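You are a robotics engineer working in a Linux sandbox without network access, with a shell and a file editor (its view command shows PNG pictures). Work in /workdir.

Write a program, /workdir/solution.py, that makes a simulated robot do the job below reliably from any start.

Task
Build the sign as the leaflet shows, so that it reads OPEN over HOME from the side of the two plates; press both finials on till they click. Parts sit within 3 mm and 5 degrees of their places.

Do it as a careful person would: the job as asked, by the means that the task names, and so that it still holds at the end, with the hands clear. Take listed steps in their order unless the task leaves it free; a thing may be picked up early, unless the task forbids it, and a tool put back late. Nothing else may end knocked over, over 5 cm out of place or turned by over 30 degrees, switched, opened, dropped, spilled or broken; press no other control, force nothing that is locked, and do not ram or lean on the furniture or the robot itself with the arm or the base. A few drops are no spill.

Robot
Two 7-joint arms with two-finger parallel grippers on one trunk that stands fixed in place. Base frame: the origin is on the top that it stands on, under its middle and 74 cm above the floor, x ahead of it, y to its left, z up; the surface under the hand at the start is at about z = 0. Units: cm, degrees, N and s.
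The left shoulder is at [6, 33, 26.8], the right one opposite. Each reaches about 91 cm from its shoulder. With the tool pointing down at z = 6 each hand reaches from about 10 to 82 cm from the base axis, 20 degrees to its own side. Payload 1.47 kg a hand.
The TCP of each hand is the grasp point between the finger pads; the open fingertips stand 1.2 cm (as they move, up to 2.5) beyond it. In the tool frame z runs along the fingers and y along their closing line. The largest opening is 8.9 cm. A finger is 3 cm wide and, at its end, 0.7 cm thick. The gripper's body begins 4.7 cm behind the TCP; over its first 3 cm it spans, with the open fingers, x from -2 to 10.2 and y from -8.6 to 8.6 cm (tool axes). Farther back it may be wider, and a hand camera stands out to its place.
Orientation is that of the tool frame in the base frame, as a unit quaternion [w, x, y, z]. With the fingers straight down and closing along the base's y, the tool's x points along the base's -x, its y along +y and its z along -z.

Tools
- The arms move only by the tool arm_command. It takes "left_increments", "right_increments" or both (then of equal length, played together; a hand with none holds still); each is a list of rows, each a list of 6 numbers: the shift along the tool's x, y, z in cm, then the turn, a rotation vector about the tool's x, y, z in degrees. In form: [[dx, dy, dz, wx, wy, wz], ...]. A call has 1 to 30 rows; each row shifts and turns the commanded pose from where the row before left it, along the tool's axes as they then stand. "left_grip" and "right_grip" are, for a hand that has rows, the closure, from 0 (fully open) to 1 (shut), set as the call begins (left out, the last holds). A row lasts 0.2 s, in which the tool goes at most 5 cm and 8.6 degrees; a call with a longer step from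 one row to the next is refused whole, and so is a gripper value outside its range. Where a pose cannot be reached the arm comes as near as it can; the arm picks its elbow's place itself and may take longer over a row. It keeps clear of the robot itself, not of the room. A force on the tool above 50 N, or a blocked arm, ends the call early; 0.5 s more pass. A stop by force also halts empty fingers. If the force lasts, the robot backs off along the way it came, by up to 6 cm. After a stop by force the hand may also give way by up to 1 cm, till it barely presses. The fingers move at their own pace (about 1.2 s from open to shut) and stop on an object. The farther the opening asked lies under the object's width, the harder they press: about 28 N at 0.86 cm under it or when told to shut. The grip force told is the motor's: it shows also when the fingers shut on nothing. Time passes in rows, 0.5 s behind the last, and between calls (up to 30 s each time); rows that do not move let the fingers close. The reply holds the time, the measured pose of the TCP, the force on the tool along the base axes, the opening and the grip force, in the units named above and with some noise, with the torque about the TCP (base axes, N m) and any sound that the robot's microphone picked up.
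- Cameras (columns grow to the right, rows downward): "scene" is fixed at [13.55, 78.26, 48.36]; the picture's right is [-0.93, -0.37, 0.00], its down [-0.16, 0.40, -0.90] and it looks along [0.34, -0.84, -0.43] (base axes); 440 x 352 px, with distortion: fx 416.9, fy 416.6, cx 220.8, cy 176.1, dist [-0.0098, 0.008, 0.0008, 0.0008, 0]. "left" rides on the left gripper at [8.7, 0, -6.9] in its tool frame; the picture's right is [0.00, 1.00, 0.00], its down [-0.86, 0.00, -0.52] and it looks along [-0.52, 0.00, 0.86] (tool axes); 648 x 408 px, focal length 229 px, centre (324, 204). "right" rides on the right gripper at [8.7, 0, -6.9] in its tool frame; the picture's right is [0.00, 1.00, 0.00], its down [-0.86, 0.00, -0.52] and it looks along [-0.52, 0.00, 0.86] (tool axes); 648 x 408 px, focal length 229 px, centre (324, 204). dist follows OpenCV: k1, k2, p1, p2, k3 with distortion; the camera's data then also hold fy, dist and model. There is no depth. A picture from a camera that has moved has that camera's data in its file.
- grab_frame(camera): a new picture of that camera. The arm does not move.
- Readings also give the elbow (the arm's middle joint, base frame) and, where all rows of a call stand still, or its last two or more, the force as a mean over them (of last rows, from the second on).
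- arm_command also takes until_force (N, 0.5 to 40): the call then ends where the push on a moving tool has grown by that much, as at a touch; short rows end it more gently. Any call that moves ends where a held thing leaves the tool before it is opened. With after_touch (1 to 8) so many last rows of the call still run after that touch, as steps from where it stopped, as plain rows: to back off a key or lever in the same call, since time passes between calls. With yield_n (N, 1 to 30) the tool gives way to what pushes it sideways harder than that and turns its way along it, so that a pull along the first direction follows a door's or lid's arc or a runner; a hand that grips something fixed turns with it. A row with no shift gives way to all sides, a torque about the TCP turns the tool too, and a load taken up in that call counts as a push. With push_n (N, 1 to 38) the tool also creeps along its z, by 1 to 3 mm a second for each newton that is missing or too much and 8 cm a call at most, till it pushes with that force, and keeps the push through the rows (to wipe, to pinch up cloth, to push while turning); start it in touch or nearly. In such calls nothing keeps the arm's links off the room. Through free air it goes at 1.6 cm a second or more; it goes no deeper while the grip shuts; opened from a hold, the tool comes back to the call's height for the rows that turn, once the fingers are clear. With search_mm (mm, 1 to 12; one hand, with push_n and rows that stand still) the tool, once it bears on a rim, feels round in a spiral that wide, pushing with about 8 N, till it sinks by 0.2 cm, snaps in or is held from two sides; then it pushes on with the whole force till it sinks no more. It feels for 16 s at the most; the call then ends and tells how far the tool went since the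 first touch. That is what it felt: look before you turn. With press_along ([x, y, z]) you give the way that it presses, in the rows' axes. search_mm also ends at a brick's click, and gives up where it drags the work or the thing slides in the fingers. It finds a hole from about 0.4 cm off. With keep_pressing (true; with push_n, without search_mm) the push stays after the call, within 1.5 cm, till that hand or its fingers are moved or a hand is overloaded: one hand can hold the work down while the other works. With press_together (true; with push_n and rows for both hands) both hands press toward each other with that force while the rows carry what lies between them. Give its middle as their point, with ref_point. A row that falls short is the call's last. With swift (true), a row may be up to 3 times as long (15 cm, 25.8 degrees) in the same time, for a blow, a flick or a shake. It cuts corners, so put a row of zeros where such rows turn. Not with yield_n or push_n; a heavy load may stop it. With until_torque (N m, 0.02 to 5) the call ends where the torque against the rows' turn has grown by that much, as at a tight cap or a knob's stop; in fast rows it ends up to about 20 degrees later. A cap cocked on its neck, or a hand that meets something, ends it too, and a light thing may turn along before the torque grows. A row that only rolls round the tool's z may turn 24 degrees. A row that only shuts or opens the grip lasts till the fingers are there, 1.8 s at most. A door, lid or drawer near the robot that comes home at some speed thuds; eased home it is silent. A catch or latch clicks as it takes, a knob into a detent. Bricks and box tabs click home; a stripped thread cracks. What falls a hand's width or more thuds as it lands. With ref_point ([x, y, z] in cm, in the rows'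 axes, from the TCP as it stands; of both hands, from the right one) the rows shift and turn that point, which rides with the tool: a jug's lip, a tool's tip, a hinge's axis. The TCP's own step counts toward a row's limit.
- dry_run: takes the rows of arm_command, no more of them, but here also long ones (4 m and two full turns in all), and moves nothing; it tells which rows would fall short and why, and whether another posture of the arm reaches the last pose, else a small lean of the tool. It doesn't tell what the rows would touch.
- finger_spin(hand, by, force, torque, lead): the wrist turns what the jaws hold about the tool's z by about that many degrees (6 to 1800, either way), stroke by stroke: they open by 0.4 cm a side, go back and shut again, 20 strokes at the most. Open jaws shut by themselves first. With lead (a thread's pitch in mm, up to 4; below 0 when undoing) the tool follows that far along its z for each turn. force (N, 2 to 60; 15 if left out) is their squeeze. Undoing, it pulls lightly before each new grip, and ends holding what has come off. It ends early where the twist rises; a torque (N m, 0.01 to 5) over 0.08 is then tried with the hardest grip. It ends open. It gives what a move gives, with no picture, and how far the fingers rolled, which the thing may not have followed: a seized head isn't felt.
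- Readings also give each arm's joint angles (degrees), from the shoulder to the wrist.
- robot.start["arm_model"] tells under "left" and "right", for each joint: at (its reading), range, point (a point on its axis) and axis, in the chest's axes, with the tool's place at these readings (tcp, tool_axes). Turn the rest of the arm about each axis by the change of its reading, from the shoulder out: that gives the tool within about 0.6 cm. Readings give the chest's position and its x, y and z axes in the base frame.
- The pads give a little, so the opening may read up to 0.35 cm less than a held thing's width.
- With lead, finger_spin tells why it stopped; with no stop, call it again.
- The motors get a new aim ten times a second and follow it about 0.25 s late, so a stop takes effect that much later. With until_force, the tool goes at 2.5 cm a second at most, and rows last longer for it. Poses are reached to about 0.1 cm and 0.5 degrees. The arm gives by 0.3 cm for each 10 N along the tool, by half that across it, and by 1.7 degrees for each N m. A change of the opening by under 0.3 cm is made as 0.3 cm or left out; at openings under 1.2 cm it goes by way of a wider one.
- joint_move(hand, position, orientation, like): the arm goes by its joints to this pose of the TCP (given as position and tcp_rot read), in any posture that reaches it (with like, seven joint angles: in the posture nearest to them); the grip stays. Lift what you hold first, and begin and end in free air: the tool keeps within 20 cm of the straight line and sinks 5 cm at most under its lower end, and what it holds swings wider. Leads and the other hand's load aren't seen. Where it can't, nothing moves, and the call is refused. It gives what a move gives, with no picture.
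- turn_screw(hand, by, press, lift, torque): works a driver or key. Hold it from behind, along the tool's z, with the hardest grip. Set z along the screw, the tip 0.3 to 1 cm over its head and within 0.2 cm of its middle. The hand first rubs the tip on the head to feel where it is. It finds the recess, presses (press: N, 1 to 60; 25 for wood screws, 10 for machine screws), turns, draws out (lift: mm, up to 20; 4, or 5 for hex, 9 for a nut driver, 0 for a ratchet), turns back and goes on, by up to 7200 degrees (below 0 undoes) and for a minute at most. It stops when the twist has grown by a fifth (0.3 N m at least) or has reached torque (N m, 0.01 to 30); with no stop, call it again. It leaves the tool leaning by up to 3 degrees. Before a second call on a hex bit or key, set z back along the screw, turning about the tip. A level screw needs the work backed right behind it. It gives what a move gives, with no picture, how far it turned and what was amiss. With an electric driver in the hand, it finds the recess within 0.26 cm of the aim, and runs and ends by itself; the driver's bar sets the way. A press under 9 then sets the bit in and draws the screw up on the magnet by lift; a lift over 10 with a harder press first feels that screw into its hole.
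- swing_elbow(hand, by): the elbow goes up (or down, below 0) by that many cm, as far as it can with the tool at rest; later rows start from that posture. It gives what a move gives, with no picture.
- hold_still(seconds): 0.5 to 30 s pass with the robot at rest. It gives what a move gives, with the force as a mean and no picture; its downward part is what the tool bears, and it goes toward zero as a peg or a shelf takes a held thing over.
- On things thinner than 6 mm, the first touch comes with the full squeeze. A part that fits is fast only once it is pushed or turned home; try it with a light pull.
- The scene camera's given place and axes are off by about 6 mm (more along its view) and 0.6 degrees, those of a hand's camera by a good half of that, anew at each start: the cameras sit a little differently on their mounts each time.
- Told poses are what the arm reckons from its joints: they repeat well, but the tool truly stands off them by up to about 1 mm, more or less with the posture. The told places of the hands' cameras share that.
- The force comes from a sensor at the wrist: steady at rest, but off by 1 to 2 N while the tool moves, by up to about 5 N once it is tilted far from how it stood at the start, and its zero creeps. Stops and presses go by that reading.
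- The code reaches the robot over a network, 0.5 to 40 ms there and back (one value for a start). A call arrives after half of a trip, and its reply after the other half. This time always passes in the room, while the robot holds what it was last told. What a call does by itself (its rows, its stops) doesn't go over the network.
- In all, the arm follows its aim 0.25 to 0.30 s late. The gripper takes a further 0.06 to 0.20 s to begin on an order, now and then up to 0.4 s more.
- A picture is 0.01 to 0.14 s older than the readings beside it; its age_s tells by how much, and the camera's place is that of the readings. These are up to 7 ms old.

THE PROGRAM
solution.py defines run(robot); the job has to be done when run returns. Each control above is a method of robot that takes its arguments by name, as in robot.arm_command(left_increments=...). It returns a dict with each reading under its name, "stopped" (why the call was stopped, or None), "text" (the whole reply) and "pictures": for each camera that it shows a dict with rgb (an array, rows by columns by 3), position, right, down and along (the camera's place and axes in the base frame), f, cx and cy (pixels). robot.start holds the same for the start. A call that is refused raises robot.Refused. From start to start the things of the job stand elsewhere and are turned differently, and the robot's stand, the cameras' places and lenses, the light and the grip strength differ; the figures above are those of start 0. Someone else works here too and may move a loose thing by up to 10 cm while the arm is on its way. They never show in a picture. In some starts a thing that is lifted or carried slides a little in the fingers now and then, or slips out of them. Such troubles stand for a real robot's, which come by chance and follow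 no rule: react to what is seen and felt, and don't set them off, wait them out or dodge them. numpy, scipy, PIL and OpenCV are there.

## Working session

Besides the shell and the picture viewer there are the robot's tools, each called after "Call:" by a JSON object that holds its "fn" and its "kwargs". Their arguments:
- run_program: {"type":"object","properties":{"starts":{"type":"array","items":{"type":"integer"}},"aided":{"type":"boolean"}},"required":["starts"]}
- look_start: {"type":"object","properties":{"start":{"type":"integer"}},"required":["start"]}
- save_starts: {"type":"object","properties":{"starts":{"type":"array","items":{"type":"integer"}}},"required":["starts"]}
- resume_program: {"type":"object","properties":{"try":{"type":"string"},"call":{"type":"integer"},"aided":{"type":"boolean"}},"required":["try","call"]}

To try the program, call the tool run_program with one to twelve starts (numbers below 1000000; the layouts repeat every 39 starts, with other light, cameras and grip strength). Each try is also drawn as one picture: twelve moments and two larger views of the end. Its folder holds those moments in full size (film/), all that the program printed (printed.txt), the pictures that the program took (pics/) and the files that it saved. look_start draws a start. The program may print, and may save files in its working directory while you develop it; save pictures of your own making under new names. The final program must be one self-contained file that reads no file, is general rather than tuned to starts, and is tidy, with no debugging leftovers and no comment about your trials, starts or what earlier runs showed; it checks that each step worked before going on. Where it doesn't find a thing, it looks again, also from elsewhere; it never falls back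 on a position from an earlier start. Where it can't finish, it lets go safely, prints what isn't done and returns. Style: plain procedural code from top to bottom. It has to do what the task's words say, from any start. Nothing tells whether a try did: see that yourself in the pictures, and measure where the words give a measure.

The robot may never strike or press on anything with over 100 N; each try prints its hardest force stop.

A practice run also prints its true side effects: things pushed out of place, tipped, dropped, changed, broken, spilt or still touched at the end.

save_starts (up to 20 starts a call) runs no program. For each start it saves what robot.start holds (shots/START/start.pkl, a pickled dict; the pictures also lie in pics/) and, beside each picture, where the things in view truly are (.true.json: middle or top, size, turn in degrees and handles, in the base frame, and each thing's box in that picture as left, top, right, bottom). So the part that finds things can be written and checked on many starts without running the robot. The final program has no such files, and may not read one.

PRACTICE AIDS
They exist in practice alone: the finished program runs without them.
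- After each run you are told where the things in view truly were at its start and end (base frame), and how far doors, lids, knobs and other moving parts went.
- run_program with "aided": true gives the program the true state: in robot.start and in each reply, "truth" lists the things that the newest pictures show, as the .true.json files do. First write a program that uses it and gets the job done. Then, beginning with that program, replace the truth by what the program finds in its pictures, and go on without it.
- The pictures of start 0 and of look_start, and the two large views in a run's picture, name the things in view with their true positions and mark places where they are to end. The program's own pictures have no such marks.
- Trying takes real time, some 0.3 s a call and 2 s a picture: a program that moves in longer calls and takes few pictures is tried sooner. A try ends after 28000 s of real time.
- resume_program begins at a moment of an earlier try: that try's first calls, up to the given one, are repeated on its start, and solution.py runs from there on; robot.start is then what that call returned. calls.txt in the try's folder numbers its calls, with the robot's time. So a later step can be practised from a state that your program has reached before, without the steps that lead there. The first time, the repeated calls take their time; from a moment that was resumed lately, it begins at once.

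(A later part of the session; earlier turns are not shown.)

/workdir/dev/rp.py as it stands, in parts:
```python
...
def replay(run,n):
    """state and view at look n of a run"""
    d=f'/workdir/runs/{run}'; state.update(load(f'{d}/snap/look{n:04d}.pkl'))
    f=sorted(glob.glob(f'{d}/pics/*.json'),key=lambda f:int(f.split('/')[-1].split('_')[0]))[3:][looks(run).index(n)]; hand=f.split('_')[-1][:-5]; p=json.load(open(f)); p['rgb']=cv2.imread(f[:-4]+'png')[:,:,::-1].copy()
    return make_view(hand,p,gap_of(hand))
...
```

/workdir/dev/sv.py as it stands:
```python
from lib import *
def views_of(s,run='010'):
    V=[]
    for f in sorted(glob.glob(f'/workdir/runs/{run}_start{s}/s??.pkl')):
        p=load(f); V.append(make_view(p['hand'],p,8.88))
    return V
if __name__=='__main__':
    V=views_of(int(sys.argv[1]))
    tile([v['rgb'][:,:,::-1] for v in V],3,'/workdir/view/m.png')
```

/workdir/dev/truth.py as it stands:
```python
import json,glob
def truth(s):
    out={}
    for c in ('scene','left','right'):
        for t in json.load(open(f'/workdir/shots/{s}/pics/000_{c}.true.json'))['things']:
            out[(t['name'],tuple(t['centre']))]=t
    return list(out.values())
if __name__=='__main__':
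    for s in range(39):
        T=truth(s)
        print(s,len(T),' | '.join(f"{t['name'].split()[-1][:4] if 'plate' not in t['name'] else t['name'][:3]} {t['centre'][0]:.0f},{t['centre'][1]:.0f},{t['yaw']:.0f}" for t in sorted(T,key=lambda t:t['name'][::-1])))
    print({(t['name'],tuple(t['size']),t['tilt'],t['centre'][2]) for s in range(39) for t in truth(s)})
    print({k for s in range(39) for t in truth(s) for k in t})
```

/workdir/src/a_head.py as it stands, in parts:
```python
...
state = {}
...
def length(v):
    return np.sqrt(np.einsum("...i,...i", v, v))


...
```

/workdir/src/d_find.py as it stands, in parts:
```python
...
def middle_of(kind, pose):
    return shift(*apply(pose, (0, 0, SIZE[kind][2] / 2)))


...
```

```bash
cd /workdir && cat src/i_job.py; cat dev/hooks.py
```

```text
# ---------------------------------------------------------------- handling parts

def holding():
    load = state["load"]
    return abs(gap_of(load["hand"]) - load["width"]) < 0.6 and state["reading"][load["hand"] + "_grasp_force"] > 5


def take(part, plan):
    """Grips a part and lifts it; tells whether it is in the hand."""
    hand, spot = plan["hand"], middle_of(part["kind"], part["pose"])[:3, 3]
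    if not go_to(hand, plan["posture"], plan["width"] + JAW_PLAY):
        return False
    for share in (0.45, 0, None):
        view = look(hand)
        gone = [each for each in loose() if (not still_there(each, view) if each is part else vanished(each, view))]
        if share is not None and not gone:
            goal = moved(part["pose"] @ plan["grip"], share * plan["out"])
            glide(hand, goal, 1.2, **({} if share else {"until_force": 6}))
            if not near(tool(hand), goal, 0.7, 3):
                state["missed"].append((hand, plan["posture"]))
                gone = [part]
        if gone:
            withdraw(hand)
            find_again(gone, spot, AS_LAID)
            return False
    play(hand, [[0.0] * 6], 0)
    short = (inv(goal) @ tool(hand))[:3, 3] * (1, 0, 1)
    state["load"] = {"part": part, "kind": part["kind"], "hand": hand, "width": plan["width"], "origin": part["pose"],
                     "pose": inv(plan["grip"] @ shift(*short))}
    part["pose"] = None
    if holding() and glide(hand, moved(tool(hand), plan["out"]), 1.5) and holding():
        see_held(look(hand))
        return True
    give_up_load()
    return False


def bring(goals, rise):
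    """Carries the held part to above one of the goal poses; gives the index of that pose, or None."""
    load = state["load"]
    for _ in range(2):
        (index,), (posture,), (cost,) = put_options(load["hand"], load["part"], inv(load["pose"])[None],
                                                    np.array([load["width"]]), goals, rise)
        if holding() and np.isfinite(cost) and travel(load["hand"], posture) and holding():
            return index
    return None


def open_hand(pose):
    """Releases the held part, which is then at this pose."""
    load, state["load"] = state["load"], None
    set_gap(load["hand"], load["width"] + RELEASE_PLAY)
    load["part"]["pose"] = pose


def put_down(places):
    """Sets the held part down at one of these places; tells whether it did."""
    load = state["load"]
    hand, index = load["hand"], bring(places, 4)
    if index is None:
        return False
    see_held(look(hand))
    goal = places[index] @ inv(load["pose"])
    glide(hand, moved(goal, 0.7 * UP), 1.2)
    glide(hand, moved(goal, -0.4 * UP), 0.2, until_force=3)
    if not holding():
        return False
    open_hand(places[index])
    withdraw(hand)
    return True


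def give_up_load():
    """Frees the hand: it sets its part down in the open, or where it was, or just below. A part
    that has left the hand in another way is looked for."""
    load = state["load"]
    hand = load["hand"]
    if holding() and put_down(np.r_[open_places(load["part"]), load["origin"][None]]):
        return
    if holding():
        glide(hand, moved(tool(hand), -tool(hand)[2, 3] * UP), 0.5, until_force=3)
    spot = tool(hand)[:3, 3]
    open_hand(None)
    withdraw(hand)
    find_again([load["part"]], spot, FALLEN)


def move_over(part, places):
    """Takes a part to one of these places on the table; tells whether there was a way to try."""
    plan = plan_carry(part, pick_options(part), places, 4)
    if plan and take(part, plan) and not put_down(places):
        give_up_load()
    return plan is not None


def clear_round(part):
    """Moves the nearest loose neighbour of a part away; tells whether there was a way to try."""
    points = apply(part["pose"], part_points(part["kind"]))
    gaps = [(distances(points, part_obstacles(each["kind"], each["pose"])).min(), each)
            for each in loose() if each is not part]
    return any(move_over(each, open_places(each)) for gap, each in sorted(gaps, key=lambda pair: pair[0]) if gap < 8)


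# ---------------------------------------------------------------- seating parts

# A part may stop this far above its seat and drop the rest of the way. A plate goes in leaning, which
# keeps the hand off the rail.
LEEWAY, PLATE_LEAN = 0.7, 20


def base_in_sight(base, closely=True):
    """Takes a new picture: notes how the part is held, and gives the pose of its base or None."""
    load = state["load"]
    view = look(load["hand"])
    if not holding():
        return None
    see_held(view, closely)
    return see_base(base, view, part_obstacles(load["kind"], view["tool"] @ load["pose"]))


def above(hand, goal):
    return tool(hand)[2, 3] - goal[2, 3]


def feel_in(step, entry):
    """Lowers the held part into its seat; tells whether it got there, or None if the seat doesn't show."""
    load, depth = state["load"], step["depth"]
    hand = load["hand"]
    for height in (1.3, 0.4, 0.12):
        shown = base_in_sight(step["base"], height > 1)
        if shown is None:
            return None
        goal = shown @ entry @ inv(load["pose"])
        glide(hand, moved(goal, (depth + height) * UP), 0.5, until_force=5)
    glide(hand, moved(goal, -0.4 * UP), 0.2, until_force=5)
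    if load["kind"] != "finial" and note_touch(above(hand, goal) - depth):
        return False
    if holding() and above(hand, goal) > LEEWAY:
        play(hand, [[0.0] * 6] * 2, push_n=8, search_mm=3, press_along=(-tool(hand)[2, :3]).tolist())
    return holding() and above(hand, goal) < LEEWAY


def note_touch(early):
    """A slide along the line of sight hardly shows in a picture, but the held part then meets a rim
    this much early or late. Tells whether its place in the hand was corrected for that."""
    load = state["load"]
    pose = tool(load["hand"])
    sight = unit(apply(load["pose"], (0, 0, FOOT)) - MOUNT[:3, 3])
    slid = 0.2 < abs(early) < 0.8 and sight @ pose[2, :3] < -0.45
    if slid:
        load["pose"] = moved(load["pose"], -early * sight / (sight @ pose[2, :3]))
    return slid


def feel_into_groove(step, entry):
    """Lowers one end of the held plate into its slot, slides it up to the end of the slot and lowers
    the other end. Tells whether it got there, or None if the slot doesn't show."""
    load = state["load"]
    hand, end = load["hand"], shift(SIZE[load["kind"]][0] / 2)
    level = inv(step["entry"]) @ entry
    rolled = end @ turn(y=np.degrees(0.4 / end[0, 3])) @ inv(end) @ level
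    for height in (1.8, 1.0):
        shown = base_in_sight(step["base"], height > 1)
        if shown is None:
            return None
        place, grip = shown @ step["entry"], inv(load["pose"])
        glide(hand, moved(place @ shift(-0.45) @ rolled @ grip, height * UP), 0.5)
    start = moved(place @ shift(-0.45) @ rolled @ grip, 0.1 * UP)
    if not glide(hand, start, 0.2, until_force=4):
        return False
    glide(hand, moved(start, 0.8 * place[:3, 0]), 0.05, until_force=3)
    along = shift((tool(hand) - start)[:3, 3] @ place[:3, 0] - 0.45)
    glide(hand, moved(place @ along @ level @ grip, 0.1 * UP), 0.1, until_force=4)
    wedged = shown @ shift(0, -0.18, -0.12) @ step["entry"] @ along @ turn(x=-4) @ level @ grip
    glide(hand, moved(wedged, -0.1 * UP), 0.05, until_force=6)
    return holding() and above(hand, wedged) < 0.2


def feel_onto_pins(step, entry):
    """Lowers the held rail onto the posts. It hides them, so they are seen from both sides beforehand.
    Sliding would only drag the loose posts along, so it is lifted between tries. Tells whether it
    got there, or None if the posts don't show."""
    load, plinth, depth = state["load"], step["base"], step["depth"]
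    hand, start, sights = load["hand"], tool(load["hand"]), []
    for side in (1, -1):
        aside = moved(start, side * 7 * plinth["pose"][:3, 1])
        if hand_room(aside[None], gap_of(hand), obstacles_for(hand))[0] > 1 and glide(hand, aside, 2.0):
            sights.append(base_in_sight(plinth))
    sights = [pose for pose in sights if pose is not None]
    glide(hand, start, 2.0)
    if not sights:
        return None
    seat = halfway(sights[0], sights[-1]) @ entry
    misses = [shift(x, y) for x, y in [(0, 0)] + arc(0, 0, 0.2, 0.2)[::6]] + [turn(z=0.6), turn(z=-0.6)]
    for miss in misses + [shift(x, y) for x, y in arc(0, 0, 0.35, 0.35)[::3]]:
        if not holding():
            break
        see_held(look(hand))
        goal = seat @ miss @ inv(load["pose"])
        glide(hand, moved(goal, (depth + 0.4) * UP), 0.5)
        moment = np.array(state["reading"][hand + "_moment"])
        if (glide(hand, moved(goal, (depth - 0.6) * UP), 0.2, until_force=3)
                and abs((state["reading"][hand + "_moment"] - moment) @ seat[:3, 1]) < 0.15):
            glide(hand, moved(goal, -0.4 * UP), 0.2, until_force=8)
            if above(hand, goal) < LEEWAY:
                return holding()
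        glide(hand, moved(tool(hand), (depth + 0.9 - above(hand, goal)) * UP), 0.5)
    return False


def tip_upright(hand, plinth):
    """Pushes a plate that leans in its slot upright with the front finger, so that it drops in. The
    hand leans further as it does so, which keeps it off the rail."""
    tips = shift(*apply(tool(hand), (0, 0, fingertip(gap_of(hand)))))
    axes = tips @ turn(z=heading(plinth[:3, 0]))
    front = apply(inv(plinth), tips[:3, 3])[1] - gap_of(hand) / 2 * np.cos(np.radians(PLATE_LEAN + 7))
    glide(hand, axes @ shift(0, PLATE_Y - 0.9 - front, -0.1) @ turn(x=11) @ inv(axes) @ tool(hand), 0.1, until_force=4)


def press(part, force):
    """Presses on the top of a part with the shut fingers."""
    top = np.array([0, 0, SIZE[part["kind"]][2]])
    ways_down = np.array([turn(z=yaw) @ turn(y=lean) @ DOWN @ shift(z=-fingertip(0))
                          for yaw in range(0, 360, 30) for lean in (0, 15)])
    poses, options = shift(*apply(part["pose"], top)) @ ways_down, []
    for hand in HANDS:
        q, cost = approaches(hand, poses, np.tile(UP * 4, (len(poses), 1)), np.zeros(len(poses)), 0,
                             obstacles_for(hand, part, alone=True))
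        cost += 10 * lean_cost(poses) + 0.4 * parked(hand)
        options.append((cost.min(), hand, q[cost.argmin()], ways_down[cost.argmin()]))
    cost, hand, posture, way = min(options, key=lambda option: option[0])
    if np.isfinite(cost) and go_to(hand, posture, 0):
        see_base(part["base"], look(hand), [])
        goal = shift(*apply(part["pose"], top)) @ way
        glide(hand, moved(goal, 1.7 * UP), 1.0)
        glide(hand, moved(goal, -1.5 * UP), 0.15, until_force=force)
        glide(hand, moved(goal, 5 * UP), 1.0)


def insert(step):
    """Puts the held part into its seat; gives that seat if the part left the hand there, else None."""
    load, base = state["load"], step["base"]
    hand, kind = load["hand"], load["kind"]
    for _ in range(3):
        index = bring(step_goals(step), step["depth"] + 2.5)
        if index is None:
            return None
        entry, seat = (turned_alike(kind, step[name])[index] for name in ("entry", "seat"))
        entered = (feel_onto_pins if kind == "rail" else feel_into_groove if kind in PLATE_X else feel_in)(step, entry)
        if entered or not holding():
            if entered and kind == "finial":
                glide(hand, moved(tool(hand), -UP), 0.1, until_force=25)
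            open_hand(base["pose"] @ seat)
            if entered and kind in PLATE_X:
                tip_upright(hand, base["pose"])
            withdraw(hand)
            return seat
        glide(hand, moved(tool(hand), UP * (10 if entered is None else 2.5)), 1.0)
        if entered is None and not find_sign([look(hand)]):
            return None
    return None


def confirm(part, base, seat, hand):
    """Looks at a part that was just put in, if need be from other sides. Notes it as seated if it
    is, and else finds out where it is."""
    kind = part["kind"]
    views = [] if kind in GLYPHS else [look(hand)]
    for azimuth in (60, 120, None):
        if views and sits(part, base, seat, views[-1]):
            part.update(base=base, seat=seat, pose=base["pose"] @ seat)
            state["seated"].append(part)
            return True
        if azimuth:
            views += visit([viewpoint(middle_of(kind, part["pose"])[:3, 3], heading(base["pose"][:3, 0]) + azimuth,
                                      12, 15, (0, -25, 25))])
    cover = cover_for(part)
    tilt = 100 / max(SIZE[kind])
    tilts = [np.eye(4), turn(x=20), turn(x=-20)] + [turn(y=k * tilt) for k in (-2, -1, 1, 2)]
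    poses = [refine(kind, moved(part["pose"], height * UP) @ each, views, ANYHOW, reaches=(8, 6, 4, 3, 2, 2), cover=cover)
             for height in (0, 0.8, 1.6) for each in tilts]
    part["pose"] = max(poses, key=lambda pose: match(kind, pose, views, cover))
    if match(kind, part["pose"], views, cover)[1] < LEAST_MATCH[COLOUR[kind]] + 0.1:
        find_again([part], part["pose"][:3, 3], FALLEN)
    return False


# ---------------------------------------------------------------- the job

def leaflet_steps():
    """For each step: the part, the base that takes it and its seat there; the pose in which it is
    let go and how deep it has gone in by then."""
    plinth, rail = state["parts"][:2]
    row = shift(0, ROW_Y, SIZE["plinth"][2] - SLOT_DEPTH)
    top = shift(z=SIZE["rail"][2])
    pin = SIZE["post"][2] - SHOULDER
    steps = [(kind, plinth, row @ shift(x), SLOT_DEPTH) for kind, x in zip("HOME", LETTER_X)]
    steps += [("post", plinth, row @ shift(x), SLOT_DEPTH) for x in POST_X]
    steps += [("rail", plinth, row @ shift(z=SHOULDER), pin)]
    steps += [("finial", rail, top @ shift(x), pin - top[2, 3]) for x in POST_X]
    steps += [(kind, rail, top @ shift(x, 0, -SLOT_DEPTH), SLOT_DEPTH) for kind, x in zip("OPEN", LETTER_X)]
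    steps = [{"kind": kind, "base": base, "seat": seat, "entry": seat, "depth": depth} for kind, base, seat, depth in steps]
    return steps + [{"kind": kind, "base": plinth, "seat": shift(x, PLATE_Y, row[2, 3]), "depth": 0.5,
                     "entry": shift(x, PLATE_Y + 0.25, 2.77) @ turn(x=PLATE_LEAN)} for kind, x in PLATE_X.items()]


def step_goals(step):
    return turned_alike(step["kind"], step["base"]["pose"] @ step["entry"])


def attempt(step):
    """Makes one move towards a step of the leaflet: gives the part if that seated it, False if
    there is more to try, and None if nothing can be done."""
    kind, goals, rise = step["kind"], step_goals(step), step["depth"] + 2.5
    if not any(part["kind"] == kind for part in loose()):
        return False if look_all_over([part for part in lost() if part["kind"] == kind], [], (FALLEN, PROPPED)) else None
    shut_in = shut_in_by(kind, step["base"]["pose"] @ step["seat"])
    parts = [part for part in shut_in if part["kind"] == kind] or [part for part in loose() if part["kind"] == kind]
    plan, part = min(((plan_carry(part, pick_options(part), goals, rise), part) for part in parts),
                     key=lambda pair: cost_of(pair[0]))
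    if any(move_over(each, open_places(each)) or clear_round(each) for each in shut_in if each is not part):
        return False
    fallen = COLOUR[kind] != "blue" and part["pose"][2, 2] < 0.97
    if plan is None or fallen or plan["cost"] > HARD_CARRY and not part.get("stopped_over"):
        part["stopped_over"] = True
        if move_over(part, best_stopovers(part, goals, rise)):
            return False
    if plan is None:
        return False if clear_round(part) else None
    if not take(part, plan):
        return False
    seat = insert(step)
    if seat is None:
        give_up_load()
        return False
    return confirm(part, step["base"], seat, plan["hand"]) and part


def build(step):
    """Does one step of the leaflet; tells whether it is done."""
    clicks = state["clicks"]
    for _ in range(10):
        part = attempt(step)
        if part is not False:
            break
    if part and step["kind"] == "finial":
        for force in (30, 40):
            if state["clicks"] == clicks:
                press(part, force)
        return state["clicks"] > clicks
    return bool(part)


def run(robot):
    kinds = ["plinth", "rail", "day", "time", "post", "post", "finial", "finial", *"HOMEOPEN"]
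    state.update(robot=robot, reading=robot.start, arm_model=robot.start["arm_model"],
                 chest=np.array(robot.start["chest position"]), leaflet=None, sides=(-44, 46),
                 parts=[{"kind": kind, "pose": None, "traces": []} for kind in kinds], seated=[], load=None, missed=[], clicks=0,
                 dice=np.random.default_rng(0), aimed=dict.fromkeys(HANDS, np.eye(4)),
                 camera_error=dict.fromkeys(HANDS, np.eye(4)), bias=dict.fromkeys(HANDS, np.zeros(3)))
    steps = leaflet_steps()
    if survey():
        while steps and build(steps[0]):
            steps.pop(0)
        for hand in sorted(HANDS, key=parked):
            park(hand)
    print("Not done: " + ", ".join(step["kind"] for step in steps) if steps else "The sign is built.")


# ================================================================ DEV HOOKS
import pickle, time, os, traceback
np.set_printoptions(legacy="1.25", precision=2, suppress=True, linewidth=220)
_log = open("log.txt", "w")
_n = [0]; _calls = []
def L(*a):
    print(_n[0], f"t{state['reading']['clock']:.0f} c{time.process_time():.0f}", *a, file=_log, flush=True)
def _f(T): return f"{T[:3,3]}{rotvec(T).round(1)}"
class _R:
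    def __init__(s, r): s._r = r; s.start = r.start; s.Refused = r.Refused
    def __getattr__(s, k):
        f = getattr(s._r, k)
        def g(**a):
            try: r = f(**a)
            except s.Refused as e:
                L("REFUSED", k, e); raise
            _n[0] += 1
            if state["reading"]["clock"] > CAP: raise TimeoutError("cap")
            if k != "dry_run": _calls.append((k, a, {x: y for x, y in r.items() if x not in ("pictures", "text", "truth")}, {c: {x: y for x, y in p.items() if x != "rgb"} for c, p in r.get("pictures", {}).items()}))
            if k == "dry_run": return r
            if "truth" in r: state["truth"] = r["truth"]
            if k != "grab_frame":
                h = a.get("hand") or ("left" if "left_increments" in a else "right")
                extra = [x for x in r["text"].split("\n") if any(w in x.lower() for w in ("sound", "click", "thud", "felt", "search", "slid", "heard"))]
                keys = {x: y for x, y in r.items() if x not in s.start and x not in ("pictures", "text", "truth", "stopped") and "mean force" not in x and "joints allow" not in x}
                if r["stopped"] or extra or keys or "until_force" in a or "push_n" in a:
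                    L("   ", k, h[0], {x: y for x, y in a.items() if "incr" not in x and x not in ("position", "orientation", "like", "hand")}, "stop:", r["stopped"] and r["stopped"][11:90], r[h + "_position"], "F", r[h + "_contact_force"], *(["M", r[h + "_moment"]] if state["load"] and state["load"]["kind"] == "rail" else []), "gap", r[h + "_finger_gap"], extra, keys)
                open("texts.txt", "a").write(f"#{_n[0]} {k}\n{r['text']}\n")
            return r
        return g
def _wrap(name, show):
    f = globals()[name]
    def g(*a, **k):
        r = f(*a, **k)
        try:
            m = show(r, *a, **k)
            if m is not None: L(name, m)
        except Exception: L(name, "LOGERR", traceback.format_exc()[-300:])
        return r
    globals()[name] = g
def _snap(name):
    pickle.dump({k: v for k, v in state.items() if k not in ("robot", "truth")} | {"reading": {k: v for k, v in state["reading"].items() if k not in ("pictures", "truth")}}, open(name, "wb"))
os.makedirs("snap", exist_ok=True)
def _near(p):
    T = state.get("truth")
    if not T: return ""
    t = min(T, key=lambda t: length(np.array(t["centre"]) - p))
    return f"truth {t['name'][-8:]} d{np.array(t['centre']) - p} yaw {t['yaw']} tilt {t['tilt']}"
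_wrap("look", lambda r, hand: (state.update(tr=state.get("truth")), _seen.extend(state.get("truth") or []), _snap(f"snap/look{_n[0]:04d}.pkl"))[2])
_seen = []
DROP, CAP = 0, 1450
_rng = np.random.default_rng()
_take = take
def take(part, plan):
    r = _take(part, plan)
    if r and not part.get("dropped") and _rng.random() < (DROP.get(part["kind"], DROP.get(COLOUR[part["kind"]], 0)) if DROP else 0):
        part["dropped"] = True; h = plan["hand"]
        glide(h, moved(tool(h), UP * _rng.uniform(0, 5)) @ turn(*_rng.normal(size=3) * 5), 1.5)
        set_gap(h, plan["width"] + 1); play(h, [[0.0] * 6], 0); L("DROPPED", part["kind"]); _seen.clear()
    return r
def _off(p):
    if not _seen: return ""
    c = middle_of(p["kind"], p["pose"])[:3, 3]
    t = min(_seen[::-1], key=lambda t: length(np.array(t["centre"]) - c))
    return f"<{t['name'][-5:]} {length(np.array(t['centre']) - c):.1f} tilt {t['tilt']}>"
_wrap("find_plinth", lambda r, v: (r, state["parts"][0]["pose"] is not None and _f(state["parts"][0]["pose"])))
_wrap("calibrate", lambda r, v: _f(state["parts"][0]["pose"]) + " ".join(_f(state["camera_error"][h]) for h in HANDS))
_wrap("locate", lambda r, parts, views, rests: None if not parts else f"{len(views)}v m{rests} " + " ".join(p["kind"] + (" MISSING" if p["pose"] is None else f"{p['pose'][:3,3].round(1)}{rotvec(p['pose']).round(0) if rests else ''}{p['excess'] + LEAST_MATCH[COLOUR[p['kind']]]:.2f}/{p['lead']:.0f}" + (_off(p) if rests else "")) for p in parts))
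_wrap("plan_carry", lambda r, part, *a: part["kind"] + (" none" if r is None else f" {r['hand']} cost {r['cost']:.1f} grip {_f(r['grip'])} out {r['out']}"))
_wrap("trace", lambda r, hand, q: f"{hand} {q} -> {joints(hand)}")
_wrap("stopovers", lambda r, part, rest, *a: f"up {rest[2,:3].round()} {len(r[0])} {r[1]:.1f}")
_wrap("print_side", lambda r, *a: f"{r:.3f}")
_wrap("travel", lambda r, hand, q: None if r else f"FAILED {hand} {joints(hand)} -> {q}")
_wrap("still_there", lambda r, part, view: f"{r} {part['kind']} {refit(part, view)[1] * LEAST_MATCH[COLOUR[part['kind']]]:.2f} {part['pose'][:3,3]} " + _near(middle_of(part["kind"], part["pose"])[:3, 3]))
_wrap("vanished", lambda r, part, view: None if not r else f"{part['kind']} {refit(part, view)[1]:.2f} {part['pose'][:3,3]} " + _near(middle_of(part["kind"], part["pose"])[:3, 3]))
_see_held = see_held
def see_held(view, *a):
    ld = state["load"]; old = ld["pose"]; _see_held(view, *a); r = ld["pose"]
    L("see_held", f"{crosswise_share(ld and view, ld['kind'], view['tool'] @ r):.2f} moved {(r[:3,3] - old[:3,3])}{rotvec(r @ inv(old)).round(1)} " + ("" if near(r, old, 0.25, 2.5) else "SLID ") + _near(middle_of(ld['kind'], view['tool'] @ r)[:3, 3]))
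_wrap("see_sign", lambda r, view, cover: f"{state['dbg'][0] / (state['dbg'][1] + 1e-6):.2f} of {state['dbg'][1]:.0f} " + ("NONE" if r is None else _f(inv(state["parts"][0]["pose"]) @ r @ state["parts"][0]["pose"])))
_wrap("sits", lambda r, part, base, seat, view: f"{r} {part['kind']} " + (f"{state['dbg'][0]:.2f} {_f(state['dbg'][1])} " if np.ndim(state['dbg'][1]) else "") + _near(middle_of(part["kind"], base["pose"] @ seat)[:3, 3]))
#_wrap("aim", lambda r, base, entry, *a: None if r is None else f"miss {tool(state['load']['hand'])[:3,3] - r[:3,3]} {rotvec(tool(state['load']['hand']) @ inv(r))}")
_wrap("above", lambda r, hand, goal: f"{tool(hand)[:3,3] - goal[:3,3]}")
for _name in ("take", "move_over", "clear_round", "confirm", "press"): _wrap(_name, lambda r, part, *a: f"{part['kind']} {r}")
for _name in ("put_down", "feel_in", "feel_onto_pins", "feel_into_groove", "note_touch", "give_up_load", "find_sign"): _wrap(_name, lambda r, *a: f"{r}")
_wrap("shut_in_by", lambda r, *a: [p["kind"] for p in r] or None)
_wrap("holding", lambda r: None if r else f"LOST {state['load']['kind']} gap {gap_of(state['load']['hand'])} at {tool(state['load']['hand'])[:3,3]}")
_wrap("find_again", lambda r, parts, near, fallen: f"{[p['kind'] for p in parts]} {r} near {near} fallen {fallen}")
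_build = build
_step = [0]
def build(step):
    _step[0] += 1
    if _step[0] < FIRST: return True
    if _step[0] > LAST: return False
    _snap(f"snap/step{_step[0]:02d}.pkl"); L("=== STEP", _step[0], step["kind"])
    return _build(step)
_run = run
FIRST, LAST, RESUME, FIX = 1, 99, None, False
def run(robot):
    global leaflet_steps, survey
    if RESUME:
        _steps = leaflet_steps
        def leaflet_steps():
            if _n[0] == 0:
                old = pickle.loads(RESUME); _n[0] = RESUME_CALL
                state.update({k: v for k, v in old.items() if k != "reading"})
            return _steps()
        survey = lambda: True
    try: _run(_R(robot))
    except Exception: print(traceback.format_exc()[-900:])
    L("END"); _snap("snap/end.pkl"); pickle.dump(_calls, open("calls.pkl", "wb"))
```

```bash
cd /workdir && cat dev/rp.py dev/lib.py dev/t50.py dev/ed.py ev.sh lg.sh; ls runs | tail -30; free -m
```

```text
from tp import *
def replay(run,n):
    """state and view at look n of a run"""
    d=f'/workdir/runs/{run}'; state.update(load(f'{d}/snap/look{n:04d}.pkl'))
    f=sorted(glob.glob(f'{d}/pics/*.json'),key=lambda f:int(f.split('/')[-1].split('_')[0]))[3:][looks(run).index(n)]; hand=f.split('_')[-1][:-5]; p=json.load(open(f)); p['rgb']=cv2.imread(f[:-4]+'png')[:,:,::-1].copy()
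    return make_view(hand,p,gap_of(hand))
def looks(run): return sorted(int(f[-8:-4]) for f in glob.glob(f'/workdir/runs/{run}/snap/look*.pkl'))
def start_views(run):
    out=[]
    for h in HANDS:
        f=f'/workdir/runs/{run}/pics/000_{h}.json'; p=json.load(open(f)); p['rgb']=cv2.imread(f[:-4]+'png')[:,:,::-1].copy(); out.append(make_view(h,p,8.88))
    return out
import glob,pickle,sys,json,time
sys.path.insert(0,'/workdir/dev')
for f in sorted(glob.glob('/workdir/src/*.py')): exec(compile(open(f).read(),f,'exec'),globals())
from tile import tile
np.set_printoptions(legacy="1.25",precision=3,suppress=True,linewidth=200)
def load(f): return pickle.load(open(f,'rb'))
def reset(): state['missed']=[]; state['dice']=np.random.default_rng(0); state['sides']=[-44,46]; state['bias']={h:np.zeros(3) for h in HANDS}; state['leaflet']=None; state['camera_error']={h:np.eye(4) for h in HANDS}
reset()
def pview(f,hand):
    p=load(f); return make_view(hand,p,p['read'][hand+'_finger_gap'] if 'read' in p else 8.88)
def draw(view,items,scale=2,crop=None,mask=False,half=60):
    im=cv2.resize(np.ascontiguousarray(view['rgb'][:,:,::-1]),None,fx=scale,fy=scale,interpolation=cv2.INTER_CUBIC)
    if mask: im[cv2.resize(view['free'],None,fx=scale,fy=scale,interpolation=0)==0,2]=120
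    for kind,T in items:
        P,D=outline(kind,apply(inv(T),camera_of(view)[:3,3])); px,d=project(view,apply(T,P))
        for u in px[(d>3)&(abs(px).max(1)<2000)]: cv2.circle(im,tuple(np.int32(np.round((u+.5)*scale-.5))),0 if scale<3 else 1,(0,0,255) if kind!='day' else (0,255,255),-1)
    if crop is not None:
        c=np.int32(project(view,np.array(crop))[0]*scale); im=np.pad(im,((600,600),(600,600),(0,0))); c=np.clip(c,0,[648*scale,408*scale])+600; h=half*scale
        im=im[c[1]-h:c[1]+h,c[0]-h:c[0]+h]
    return im
class Fake:
    class Refused(Exception): pass
    def __init__(s,n): s.start=load(f'/workdir/shots/{n}/start.pkl'); s.r=dict(s.start); s.n=0; s.t=0; s.r['truth']=[]
    def joint_move(s,hand,position,orientation,like):
        s.r=dict(s.r); s.t+=1+abs(np.array(like)-s.r[hand+'_joint angles']).max()/45; s.r[hand+'_joint angles']=like; s.r[hand+'_position']=position; s.r[hand+'_tcp_rot']=orientation; s.n+=1; return s.r
    def grab_frame(s,camera): return s.start
# held part: run, look after the lift (reference), looks...   green = pose at reference+, red = next belief
from rp import *
R=sys.argv[1]; ns=list(map(int,sys.argv[2:])); A=looks(R); ims=[]
replay(R,A[A.index(ns[0])+1]); ref=state['load']['pose']
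for n in ns:
    replay(R,A[A.index(n)+1]); nxt=state['load']['pose'] if state['load'] else ref
    v=replay(R,n); k=state['load']['kind']; c=apply(v['tool']@ref,(0,0,2))
    a=draw(v,[],4,c,half=50).copy(); b=draw(v,[(k,v['tool']@ref)],4,c,half=50).copy(); d=draw(v,[(k,v['tool']@nxt)],4,c,half=50).copy()
    print(n,[round(crosswise_share(v,k,v['tool']@p),2) for p in (ref,nxt)],[round(match(k,v['tool']@p,[v])[1],2) for p in (ref,nxt)])
    ims.append(np.concatenate([cv2.resize(x,(300,300)) for x in (a,b,d)],0))
cv2.imwrite('/workdir/view/p.png',np.concatenate(ims,1))
def sub(f,a,b):
    f='/workdir/'+f; s=open(f).read(); assert s.count(a)==1,(f,a,s.count(a)); open(f,'w').write(s.replace(a,b))
def func(f,name,new):
    """replace a top-level function"""
    import re
    f='/workdir/'+f; s=open(f).read(); m=re.search(r'^def '+name+r'\(.*?(?=^\S|\Z)',s,re.S|re.M); assert m,name
    old=m.group(0); tail=old[len(old.rstrip('\n')):]
    open(f,'w').write(s[:m.start()]+(new.strip('\n')+tail if new else '')+s[m.end():])
#!/bin/bash
# unusual events of runs
for d in "$@"; do echo "--- $d $(tail -1 runs/$d/printed.txt | cut -c1-60)"; ./lg.sh $d ${W:-170} | grep -E "LOST|SLID|vanished|still_there False|REFUSED|FAILED|sits False|search_mm|MISSING|NONE|shut_in|move_over|clear_round|thud|feel_[a-z_]* (False|None)|press|find_sign|passed its limit|blocked|LOGERR|give_up" | grep -v -E "${X:-zzzz}" | sed "s/arm_command . {'push_n': 8, 'search_mm': 3, } stop: */SEARCH /; s/ gap [0-9.]* *$//; s/{'stopped.*//" | uniq -f2; done
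#!/bin/bash
sed "s/ c[0-9]* / /; s/truth.* d\[/d[/; s/the force on the tool changed by as much as was asked[^[]*/touch /; s/'press_along': [^]]*\]//; s/  */ /g; s/\[\] {}//; s/row [0-9]* ([a-z]* hand)://" /workdir/runs/$1/log.txt | grep -v "until_force': 6} stop: None" | cut -c1-${2:-200}
020_start59
021_start55
022_start54
023_start57
024_start59
025_start58
026_start60
026_start61
026_start62
026_start63
026_start64
026_start65
026_start66
026_start67
027_start67
028_start67
029_start55
029_start64
030_start60
030_start61
030_start62
030_start63
030_start65
030_start66
030_start67
030_start68
030_start69
030_start70
030_start71
030_start72
               total        used        free      shared  buff/cache   available
Mem:            3984         269        3808          13          61        3715
Swap:              0           0           0
```

```bash
cd /workdir && du -sh runs; df -h /workdir | tail -1; for r in 030_start6{0,1,2,3,5,6,7,8,9} 030_start7{0,1} 029_start55 029_start64; do echo "-- $r"; ./lg.sh $r 170 | grep -E "SLID" ; done | cut -c1-150 | head -80
```

```text
2.7G	runs
/dev/vda        252G  4.2G   77G   6% /
-- 030_start60
-- 030_start61
169 t359 see_held 0.64 moved [ 0.28 0.05 -1.05][-0.1 0.4 0.2] SLID d[ 0.1 0.41 -0.49] yaw -90.0 tilt 12
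181 t381 see_held 0.58 moved [ 0.24 -0.02 -0.2 ][ 0.1 7.6 -0.1] SLID d[-0.15 -0.1 -0.31] yaw 30.0 tilt 17
435 t864 see_held 0.80 moved [-0.01 0.03 -0.11][-0.1 -3.3 0.1] SLID d[ 0.08 0.09 -0.18] yaw -90.0 tilt 0
-- 030_start62
-- 030_start63
401 t766 see_held 0.66 moved [-0.16 -0. 0.36][ 0. -0.3 0. ] SLID d[ 0.15 -0.31 0.37] yaw -89.0 tilt 0
-- 030_start65
166 t409 see_held 0.75 moved [0.42 0. 0.01][ 0. -0.3 -0.1] SLID d[0.46 0.09 0.17] yaw 0.0 tilt 1
170 t414 see_held 0.76 moved [ 0.5 -0.02 -0.69][ 0.1 3.5 -0.2] SLID d[0.84 0.08 0.26] yaw 0.0 tilt 1
176 t438 see_held 0.76 moved [ 0.37 -0.08 -0.34][ 0.2 0.4 -0.5] SLID d[1.24 0.06 0.59] yaw 0.0 tilt 1
186 t467 see_held 0.77 moved [ 0.29 -0.03 -0.48][ 0.1 2.4 -0.2] SLID d[1.46 0.04 0.67] yaw -1.0 tilt 1
523 t1362 see_held 0.58 moved [0.05 0. 0.54][-0.1 -0. -0. ] SLID d[0.04 0.23 0.09] yaw 89.0 tilt 3
527 t1366 see_held 0.57 moved [-0.09 0.01 0.08][-0.1 3.9 0. ] SLID d[0.11 0.63 0.16] yaw 89.0 tilt 3
533 t1390 see_held 0.64 moved [ 0.39 0. -0.35][ 0. -0.1 -0. ] SLID d[0.07 0.2 0.05] yaw 90.0 tilt 2
537 t1394 see_held 0.45 moved [-0.39 -0.02 0.29][ 0. 0.1 -0.1] SLID d[0.12 0.69 0.11] yaw 90.0 tilt 2
543 t1418 see_held 0.75 moved [ 0.69 0.01 -0.64][-0. 3.8 0.1] SLID d[0.1 0.16 0.02] yaw 90.0 tilt 2
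-- 030_start66
362 t685 see_held 0.77 moved [ 0.62 -0.07 -1.05][ 0.1 4.1 -0.3] SLID d[-0.18 0.98 -1.1 ] yaw 94.0 tilt 11
444 t868 see_held 0.57 moved [-0.55 0.01 0.55][-0. -4.4 0. ] SLID d[-0.08 0.02 0.16] yaw 94.0 tilt 4
-- 030_start67
-- 030_start68
282 t517 see_held 0.76 moved [-0.09 0.01 0.02][ 0. -3.8 0. ] SLID d[0.11 0.12 0.04] yaw 90.0 tilt 0
-- 030_start69
89 t197 see_held 0.78 moved [-0.09 -0.01 -0.07][ 0.1 -3.7 -0. ] SLID d[ 0.02 -0.16 -0.26] yaw 97.0 tilt 0
270 t540 see_held 0.57 moved [-0.49 -0.01 0.22][ 0. -0.4 -0. ] SLID d[-0.26 -0.13 -0.24] yaw -128.0 tilt 5
-- 030_start70
447 t887 see_held 0.74 moved [-0.08 0. 0.32][ 0. -3.8 0. ] SLID d[-0.14 0.06 0.1 ] yaw -88.0 tilt 3
-- 030_start71
388 t683 see_held 0.61 moved [-0.44 0.03 0.51][-0. -0.1 0.2] SLID d[0.07 0.42 0.24] yaw 87.0 tilt 0
-- 029_start55
83 t174 see_held 0.45 moved [ 0.25 0.01 -0.18][-0.1 0.1 0. ] SLID d[-0.09 -0.06 -0.22] yaw -90.0 tilt 0
-- 029_start64
311 t828 see_held 0.83 moved [-0.13 -0.01 -0.21][-0. -3.5 0.1] SLID d[0.12 0.22 0.22] yaw 85.0 tilt 92
```

```bash
cd /workdir/dev && export OMP_NUM_THREADS=1 OPENBLAS_NUM_THREADS=1 && cat tp.py | head -30; cat > t51.py <<'E'
from rp import *
R='030_start65'
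for n in (162,166,170):
    v=replay(R,n); ld=state['load']; c=middle_of(ld['kind'],v['tool']@ld['pose'])[:3,3]
    t=min(state['tr'],key=lambda t:length(np.array(t['centre'])-c)); print(n,c,t)
E
python3 t51.py; cd ..; ./lg.sh 030_start65 170 | sed -n '/=== STEP 5/,/=== STEP 6/p' | head -70
```

```text
from lib import *
from truth import truth
from sv import views_of
def lying(c,yaw,back,tilt=90):
    return shift(*c)@turn(z=yaw)@turn(y=-tilt)@shift(z=-back)@turn(z=180)
def pose_of(t,letter=None):
    n=t['name'];c=t['centre'];flat=shift(c[0],c[1],0)@turn(z=t['yaw'])
    if n=='sign plinth': return 'plinth',flat
    if n=='letter rail': return 'rail',flat
    if n=='day plate': return 'day',flat
    if n=='time plate': return 'time',flat
    if n=='sign post': return 'post',lying(c,t['yaw'],6.5)
    if n=='ball finial': return 'finial',lying([c[0],c[1],1.32],t['yaw'],1.7,85)
    if n=='sign leaflet': return 'leaflet',flat@shift(y=-9.65)
    if n=='block letter': return letter,flat
def layout(s):
    s%=39
    lists=[json.load(open(f'/workdir/shots/{s}/pics/000_{c}.true.json'))['things'] for c in ('scene','left','right')]
    lists+=[load(f) for f in glob.glob(f'/workdir/runs/010_start{s}/truth*.pkl')]
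    L=[[t for t in l if t['name']=='block letter'] for l in lists]
    best=max(L,key=len); seen={}
    for l in lists:
        for t in l: seen[(t['name'],tuple(t['centre']))]=t
    extra=[t for t in seen.values() if t['name']=='block letter' and t['centre'] not in [b['centre'] for b in best]]
    out=[pose_of(t) for t in seen.values() if t['name']!='block letter' and pose_of(t)]
    letters=best+extra; names='HOMEOPEN'
    if s==7: letters=best[:2]+extra+best[2:] if False else letters
    return out+[pose_of(t,k) for t,k in zip(letters,names)],len(best)
if __name__=='__main__':
    print([(s,len(layout(s)[0]),layout(s)[1]) for s in range(39) if layout(s)[1]!=8 or len(layout(s)[0])!=16])
162 [ 47.739 -28.344   8.895] {'name': 'sign post', 'centre': [47.8, -28.2, 8.9], 'size': [1.8, 1.8, 13.0], 'yaw': -156.0, 'tilt': 90, 'foot_top_z': [8.0, 9.8]}
166 [39.876 11.099 12.002] {'name': 'sign post', 'centre': [40.1, 11.2, 11.8], 'size': [1.8, 1.8, 13.0], 'yaw': 0.0, 'tilt': 1, 'foot_top_z': [5.3, 18.4]}
170 [39.998 11.122  9.831] {'name': 'sign post', 'centre': [40.4, 11.2, 10.0], 'size': [1.8, 1.8, 13.0], 'yaw': 0.0, 'tilt': 1, 'foot_top_z': [3.5, 16.6]}
152 t357 === STEP 5 post
152 t357 plan_carry post right cost 4.0 grip [-2.29 -0. 8.22][ 0. 120. 0.] out [0. 0. 8.]
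152 t357 plan_carry post right cost 4.6 grip [-2.17 -0. 6.18][-142.8 -0. -109.6] out [0. 0. 8.]
155 t389 still_there True post 0.81 [ 47.12 -21.85 0.9 ] d[ 0.07 0.14 -0. ] yaw 93.0 tilt 90
157 t392 still_there True post 0.79 [ 47.12 -21.87 0.9 ] d[ 0.05 0.15 -0. ] yaw 93.0 tilt 90
159 t394 still_there True post 0.73 [ 47.17 -21.9 0.9 ] d[ 0.04 0.19 -0. ] yaw 93.0 tilt 90
162 t399 see_held 0.60 moved [-0.03 0.02 0.05][-0.1 -0.4 0.2] d[0.06 0.15 0.02] yaw -156.0 tilt 90
162 t399 take post True
166 t409 see_held 0.75 moved [0.42 0. 0.01][ 0. -0.3 -0.1] SLID d[0.46 0.09 0.17] yaw 0.0 tilt 1
166 t409 see_sign 0.66 of 1620 [ 0.06 -0.14 -0.07][ 0. -0. -0.2]
167 t409 arm_command r {'until_force': 5} stop: None [38.11, 11.22, 12.87] F [0.1, -1.8, -0.3] gap 1.79 
168 t412 see_held 0.41 moved [0. 0. 0.][0. 0. 0.] d[0.43 0.06 0.18] yaw 0.0 tilt 1
168 t412 see_sign 0.68 of 1783 [ 0. 0.01 -0.08][0.1 0.1 0. ]
169 t412 arm_command r {'until_force': 5} stop: None [38.12, 11.22, 11.96] F [0.1, -1.4, -0.3] gap 1.79 
170 t414 see_held 0.76 moved [ 0.5 -0.02 -0.69][ 0.1 3.5 -0.2] SLID d[0.84 0.08 0.26] yaw 0.0 tilt 1
170 t414 see_sign 0.68 of 1698 [-0. 0. -0.08][ 0.1 -0. 0.1]
171 t414 arm_command r {'until_force': 5} stop: None [38.43, 11.26, 11.75] F [0.2, -2.0, 0.0] gap 1.79 
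172 t416 arm_command r {'until_force': 5} stop:  touch [38.43, 11.26, 11.24] F [-0.2, -2.3, 1.1] gap 1.79 [] {'stopped in row 5 (right hand)': "the force on the tool chan
172 t418 above [ 0.03 -0.01 1.31]
172 t418 note_touch False
172 t418 above [ 0.03 -0.01 1.31]
173 t418 arm_command r {'push_n': 8, 'search_mm': 3, } stop: None [38.43, 11.48, 11.18] F [-2.2, -6.8, 10.9] gap 1.79 [] {'the right tool went since the first touch': [0.
173 t435 above [0.03 0.21 1.25]
173 t435 feel_in False
176 t438 see_held 0.76 moved [ 0.37 -0.08 -0.34][ 0.2 0.4 -0.5] SLID d[1.24 0.06 0.59] yaw 0.0 tilt 1
176 t438 see_sign 0.70 of 1665 [ 0. 0.03 -0.08][ 0. -0. 0.1]
177 t438 arm_command r {'until_force': 5} stop: None [38.85, 11.31, 13.03] F [0.2, -1.9, 0.0] gap 1.79 
178 t440 see_held 0.26 moved [0. 0. 0.][-0. -0. -0.] d[1.24 0.12 0.55] yaw -1.0 tilt 2
178 t440 see_sign 0.61 of 1559 [ 0.04 0. -0.08][0. 0. 0.1]
179 t440 arm_command r {'until_force': 5} stop: None [38.84, 11.26, 12.13] F [0.2, -1.8, 0.1] gap 1.79 
180 t442 see_held 0.32 moved [-0. 0. 0.][-0. -0. -0.] d[1.23 0.14 0.61] yaw -1.0 tilt 2
180 t442 see_sign 0.63 of 1661 [-0.02 -0. -0.1 ][0.1 0.1 0. ]
181 t442 arm_command r {'until_force': 5} stop: None [38.84, 11.27, 11.8] F [0.1, -2.0, -0.2] gap 1.79 
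182 t444 arm_command r {'until_force': 5} stop:  touch [38.83, 11.27, 11.2] F [0.0, -2.1, 0.5] gap 1.79 [] {'stopped in row 6 (right hand)': "the force on the tool change
182 t446 above [0.02 0.02 1.14]
182 t446 note_touch False
182 t446 above [0.02 0.02 1.14]
183 t446 arm_command r {'push_n': 8, 'search_mm': 3, } stop: None [38.66, 11.24, 11.09] F [1.6, -5.1, 9.4] gap 1.79 [] {'the right tool went since the first touch': [-0.1
183 t464 above [-0.15 -0.01 1.03]
183 t464 feel_in False
186 t467 see_held 0.77 moved [ 0.29 -0.03 -0.48][ 0.1 2.4 -0.2] SLID d[1.46 0.04 0.67] yaw -1.0 tilt 1
186 t467 see_sign 0.67 of 1690 [-0.02 -0. -0.07][ 0. 0. -0.1]
187 t467 arm_command r {'until_force': 5} stop: None [39.08, 11.23, 12.99] F [0.5, -2.1, 0.2] gap 1.79 
188 t469 see_held 0.30 moved [0. 0. 0.][-0. 0. 0.] d[1.48 0.13 0.72] yaw -1.0 tilt 3
188 t469 see_sign 0.60 of 1595 [ 0.03 0.02 -0.07][-0. -0. 0.1]
189 t469 arm_command r {'until_force': 5} stop: None [39.05, 11.23, 12.08] F [0.0, -2.3, -0.2] gap 1.79 
190 t472 see_held 0.30 moved [-0. 0. 0.][0. 0. 0.] d[1.49 0.03 0.74] yaw -1.0 tilt 3
190 t472 see_sign 0.65 of 1614 [-0.04 -0.01 -0.07][0.1 0.1 0.2]
191 t472 arm_command r {'until_force': 5} stop: None [38.97, 11.24, 11.8] F [-0.1, -2.1, -0.2] gap 1.79 
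192 t473 arm_command r {'until_force': 5} stop:  touch [38.98, 11.28, 11.04] F [0.0, -2.5, 0.5] gap 1.79 [] {'stopped in row 7 (right hand)': "the force on the tool chang
192 t476 above [0.01 0.02 0.97]
192 t476 note_touch False
192 t476 above [0.01 0.02 0.97]
193 t476 arm_command r {'push_n': 8, 'search_mm': 3, } stop: None [38.78, 10.95, 10.95] F [2.2, -3.6, 8.9] gap 1.79 [] {'the right tool went since the first touch': [-0.1
193 t493 above [-0.19 -0.31 0.88]
193 t493 feel_in False
194 t494 put_down False
195 t494 arm_command r {'until_force': 3} stop:  touch [38.57, 10.92, 10.98] F [-0.1, -2.6, 1.0] gap 1.79 [] {'stopped in row 6 (right hand)': "the force on the tool chan
210 t527 locate 4v m1 post MISSING
210 t527 locate 4v m2 post[41.2 10.8 3.1][ 0. -0. 86.]0.61/11< post 0.1 tilt 0>
212 t552 locate 5v m2 post[41.2 10.8 3. ][ 0. -0. -4.]0.61/1< post 0.1 tilt 0>
239 t613 locate 17v m1 post MISSING
239 t613 locate 17v m2 post[41.2 10.8 3. ][ 0. -0. -4.]0.61/1< post 0.1 tilt 0>
243 t649 locate 18v m2 post[41.2 10.8 3. ][ 0. -0. -4.]0.57/5< post 0.1 tilt 0>
268 t714 locate 30v m1 post MISSING
268 t714 locate 30v m2 post[41.2 10.8 3. ][ 0. -0. 86.]0.57/7< post 0.1 tilt 0>
273 t755 locate 31v m2 post[41.2 10.8 3. ][ 0. -0. 86.]0.61/11< post 0.1 tilt 0>
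273 t755 find_again ['post'] False near [38.38 10.85 10.96] fallen 1
273 t755 give_up_load None
273 t755 plan_carry post right cost 5.0 grip [-2.17 -0. 6.18][-142.8 -0. -109.6] out [0. 0. 8.]
```

```bash
cd /workdir/dev && export OMP_NUM_THREADS=1 OPENBLAS_NUM_THREADS=1 && python3 t50.py 030_start65 162 166 168 170
```

```text
162 [0.6, 0.6] [0.85, 0.85]
166 [0.05, 0.75] [0.7, 0.79]
168 [0.15, 0.41] [0.73, 0.72]
170 [0.01, 0.76] [0.7, 0.59]
```

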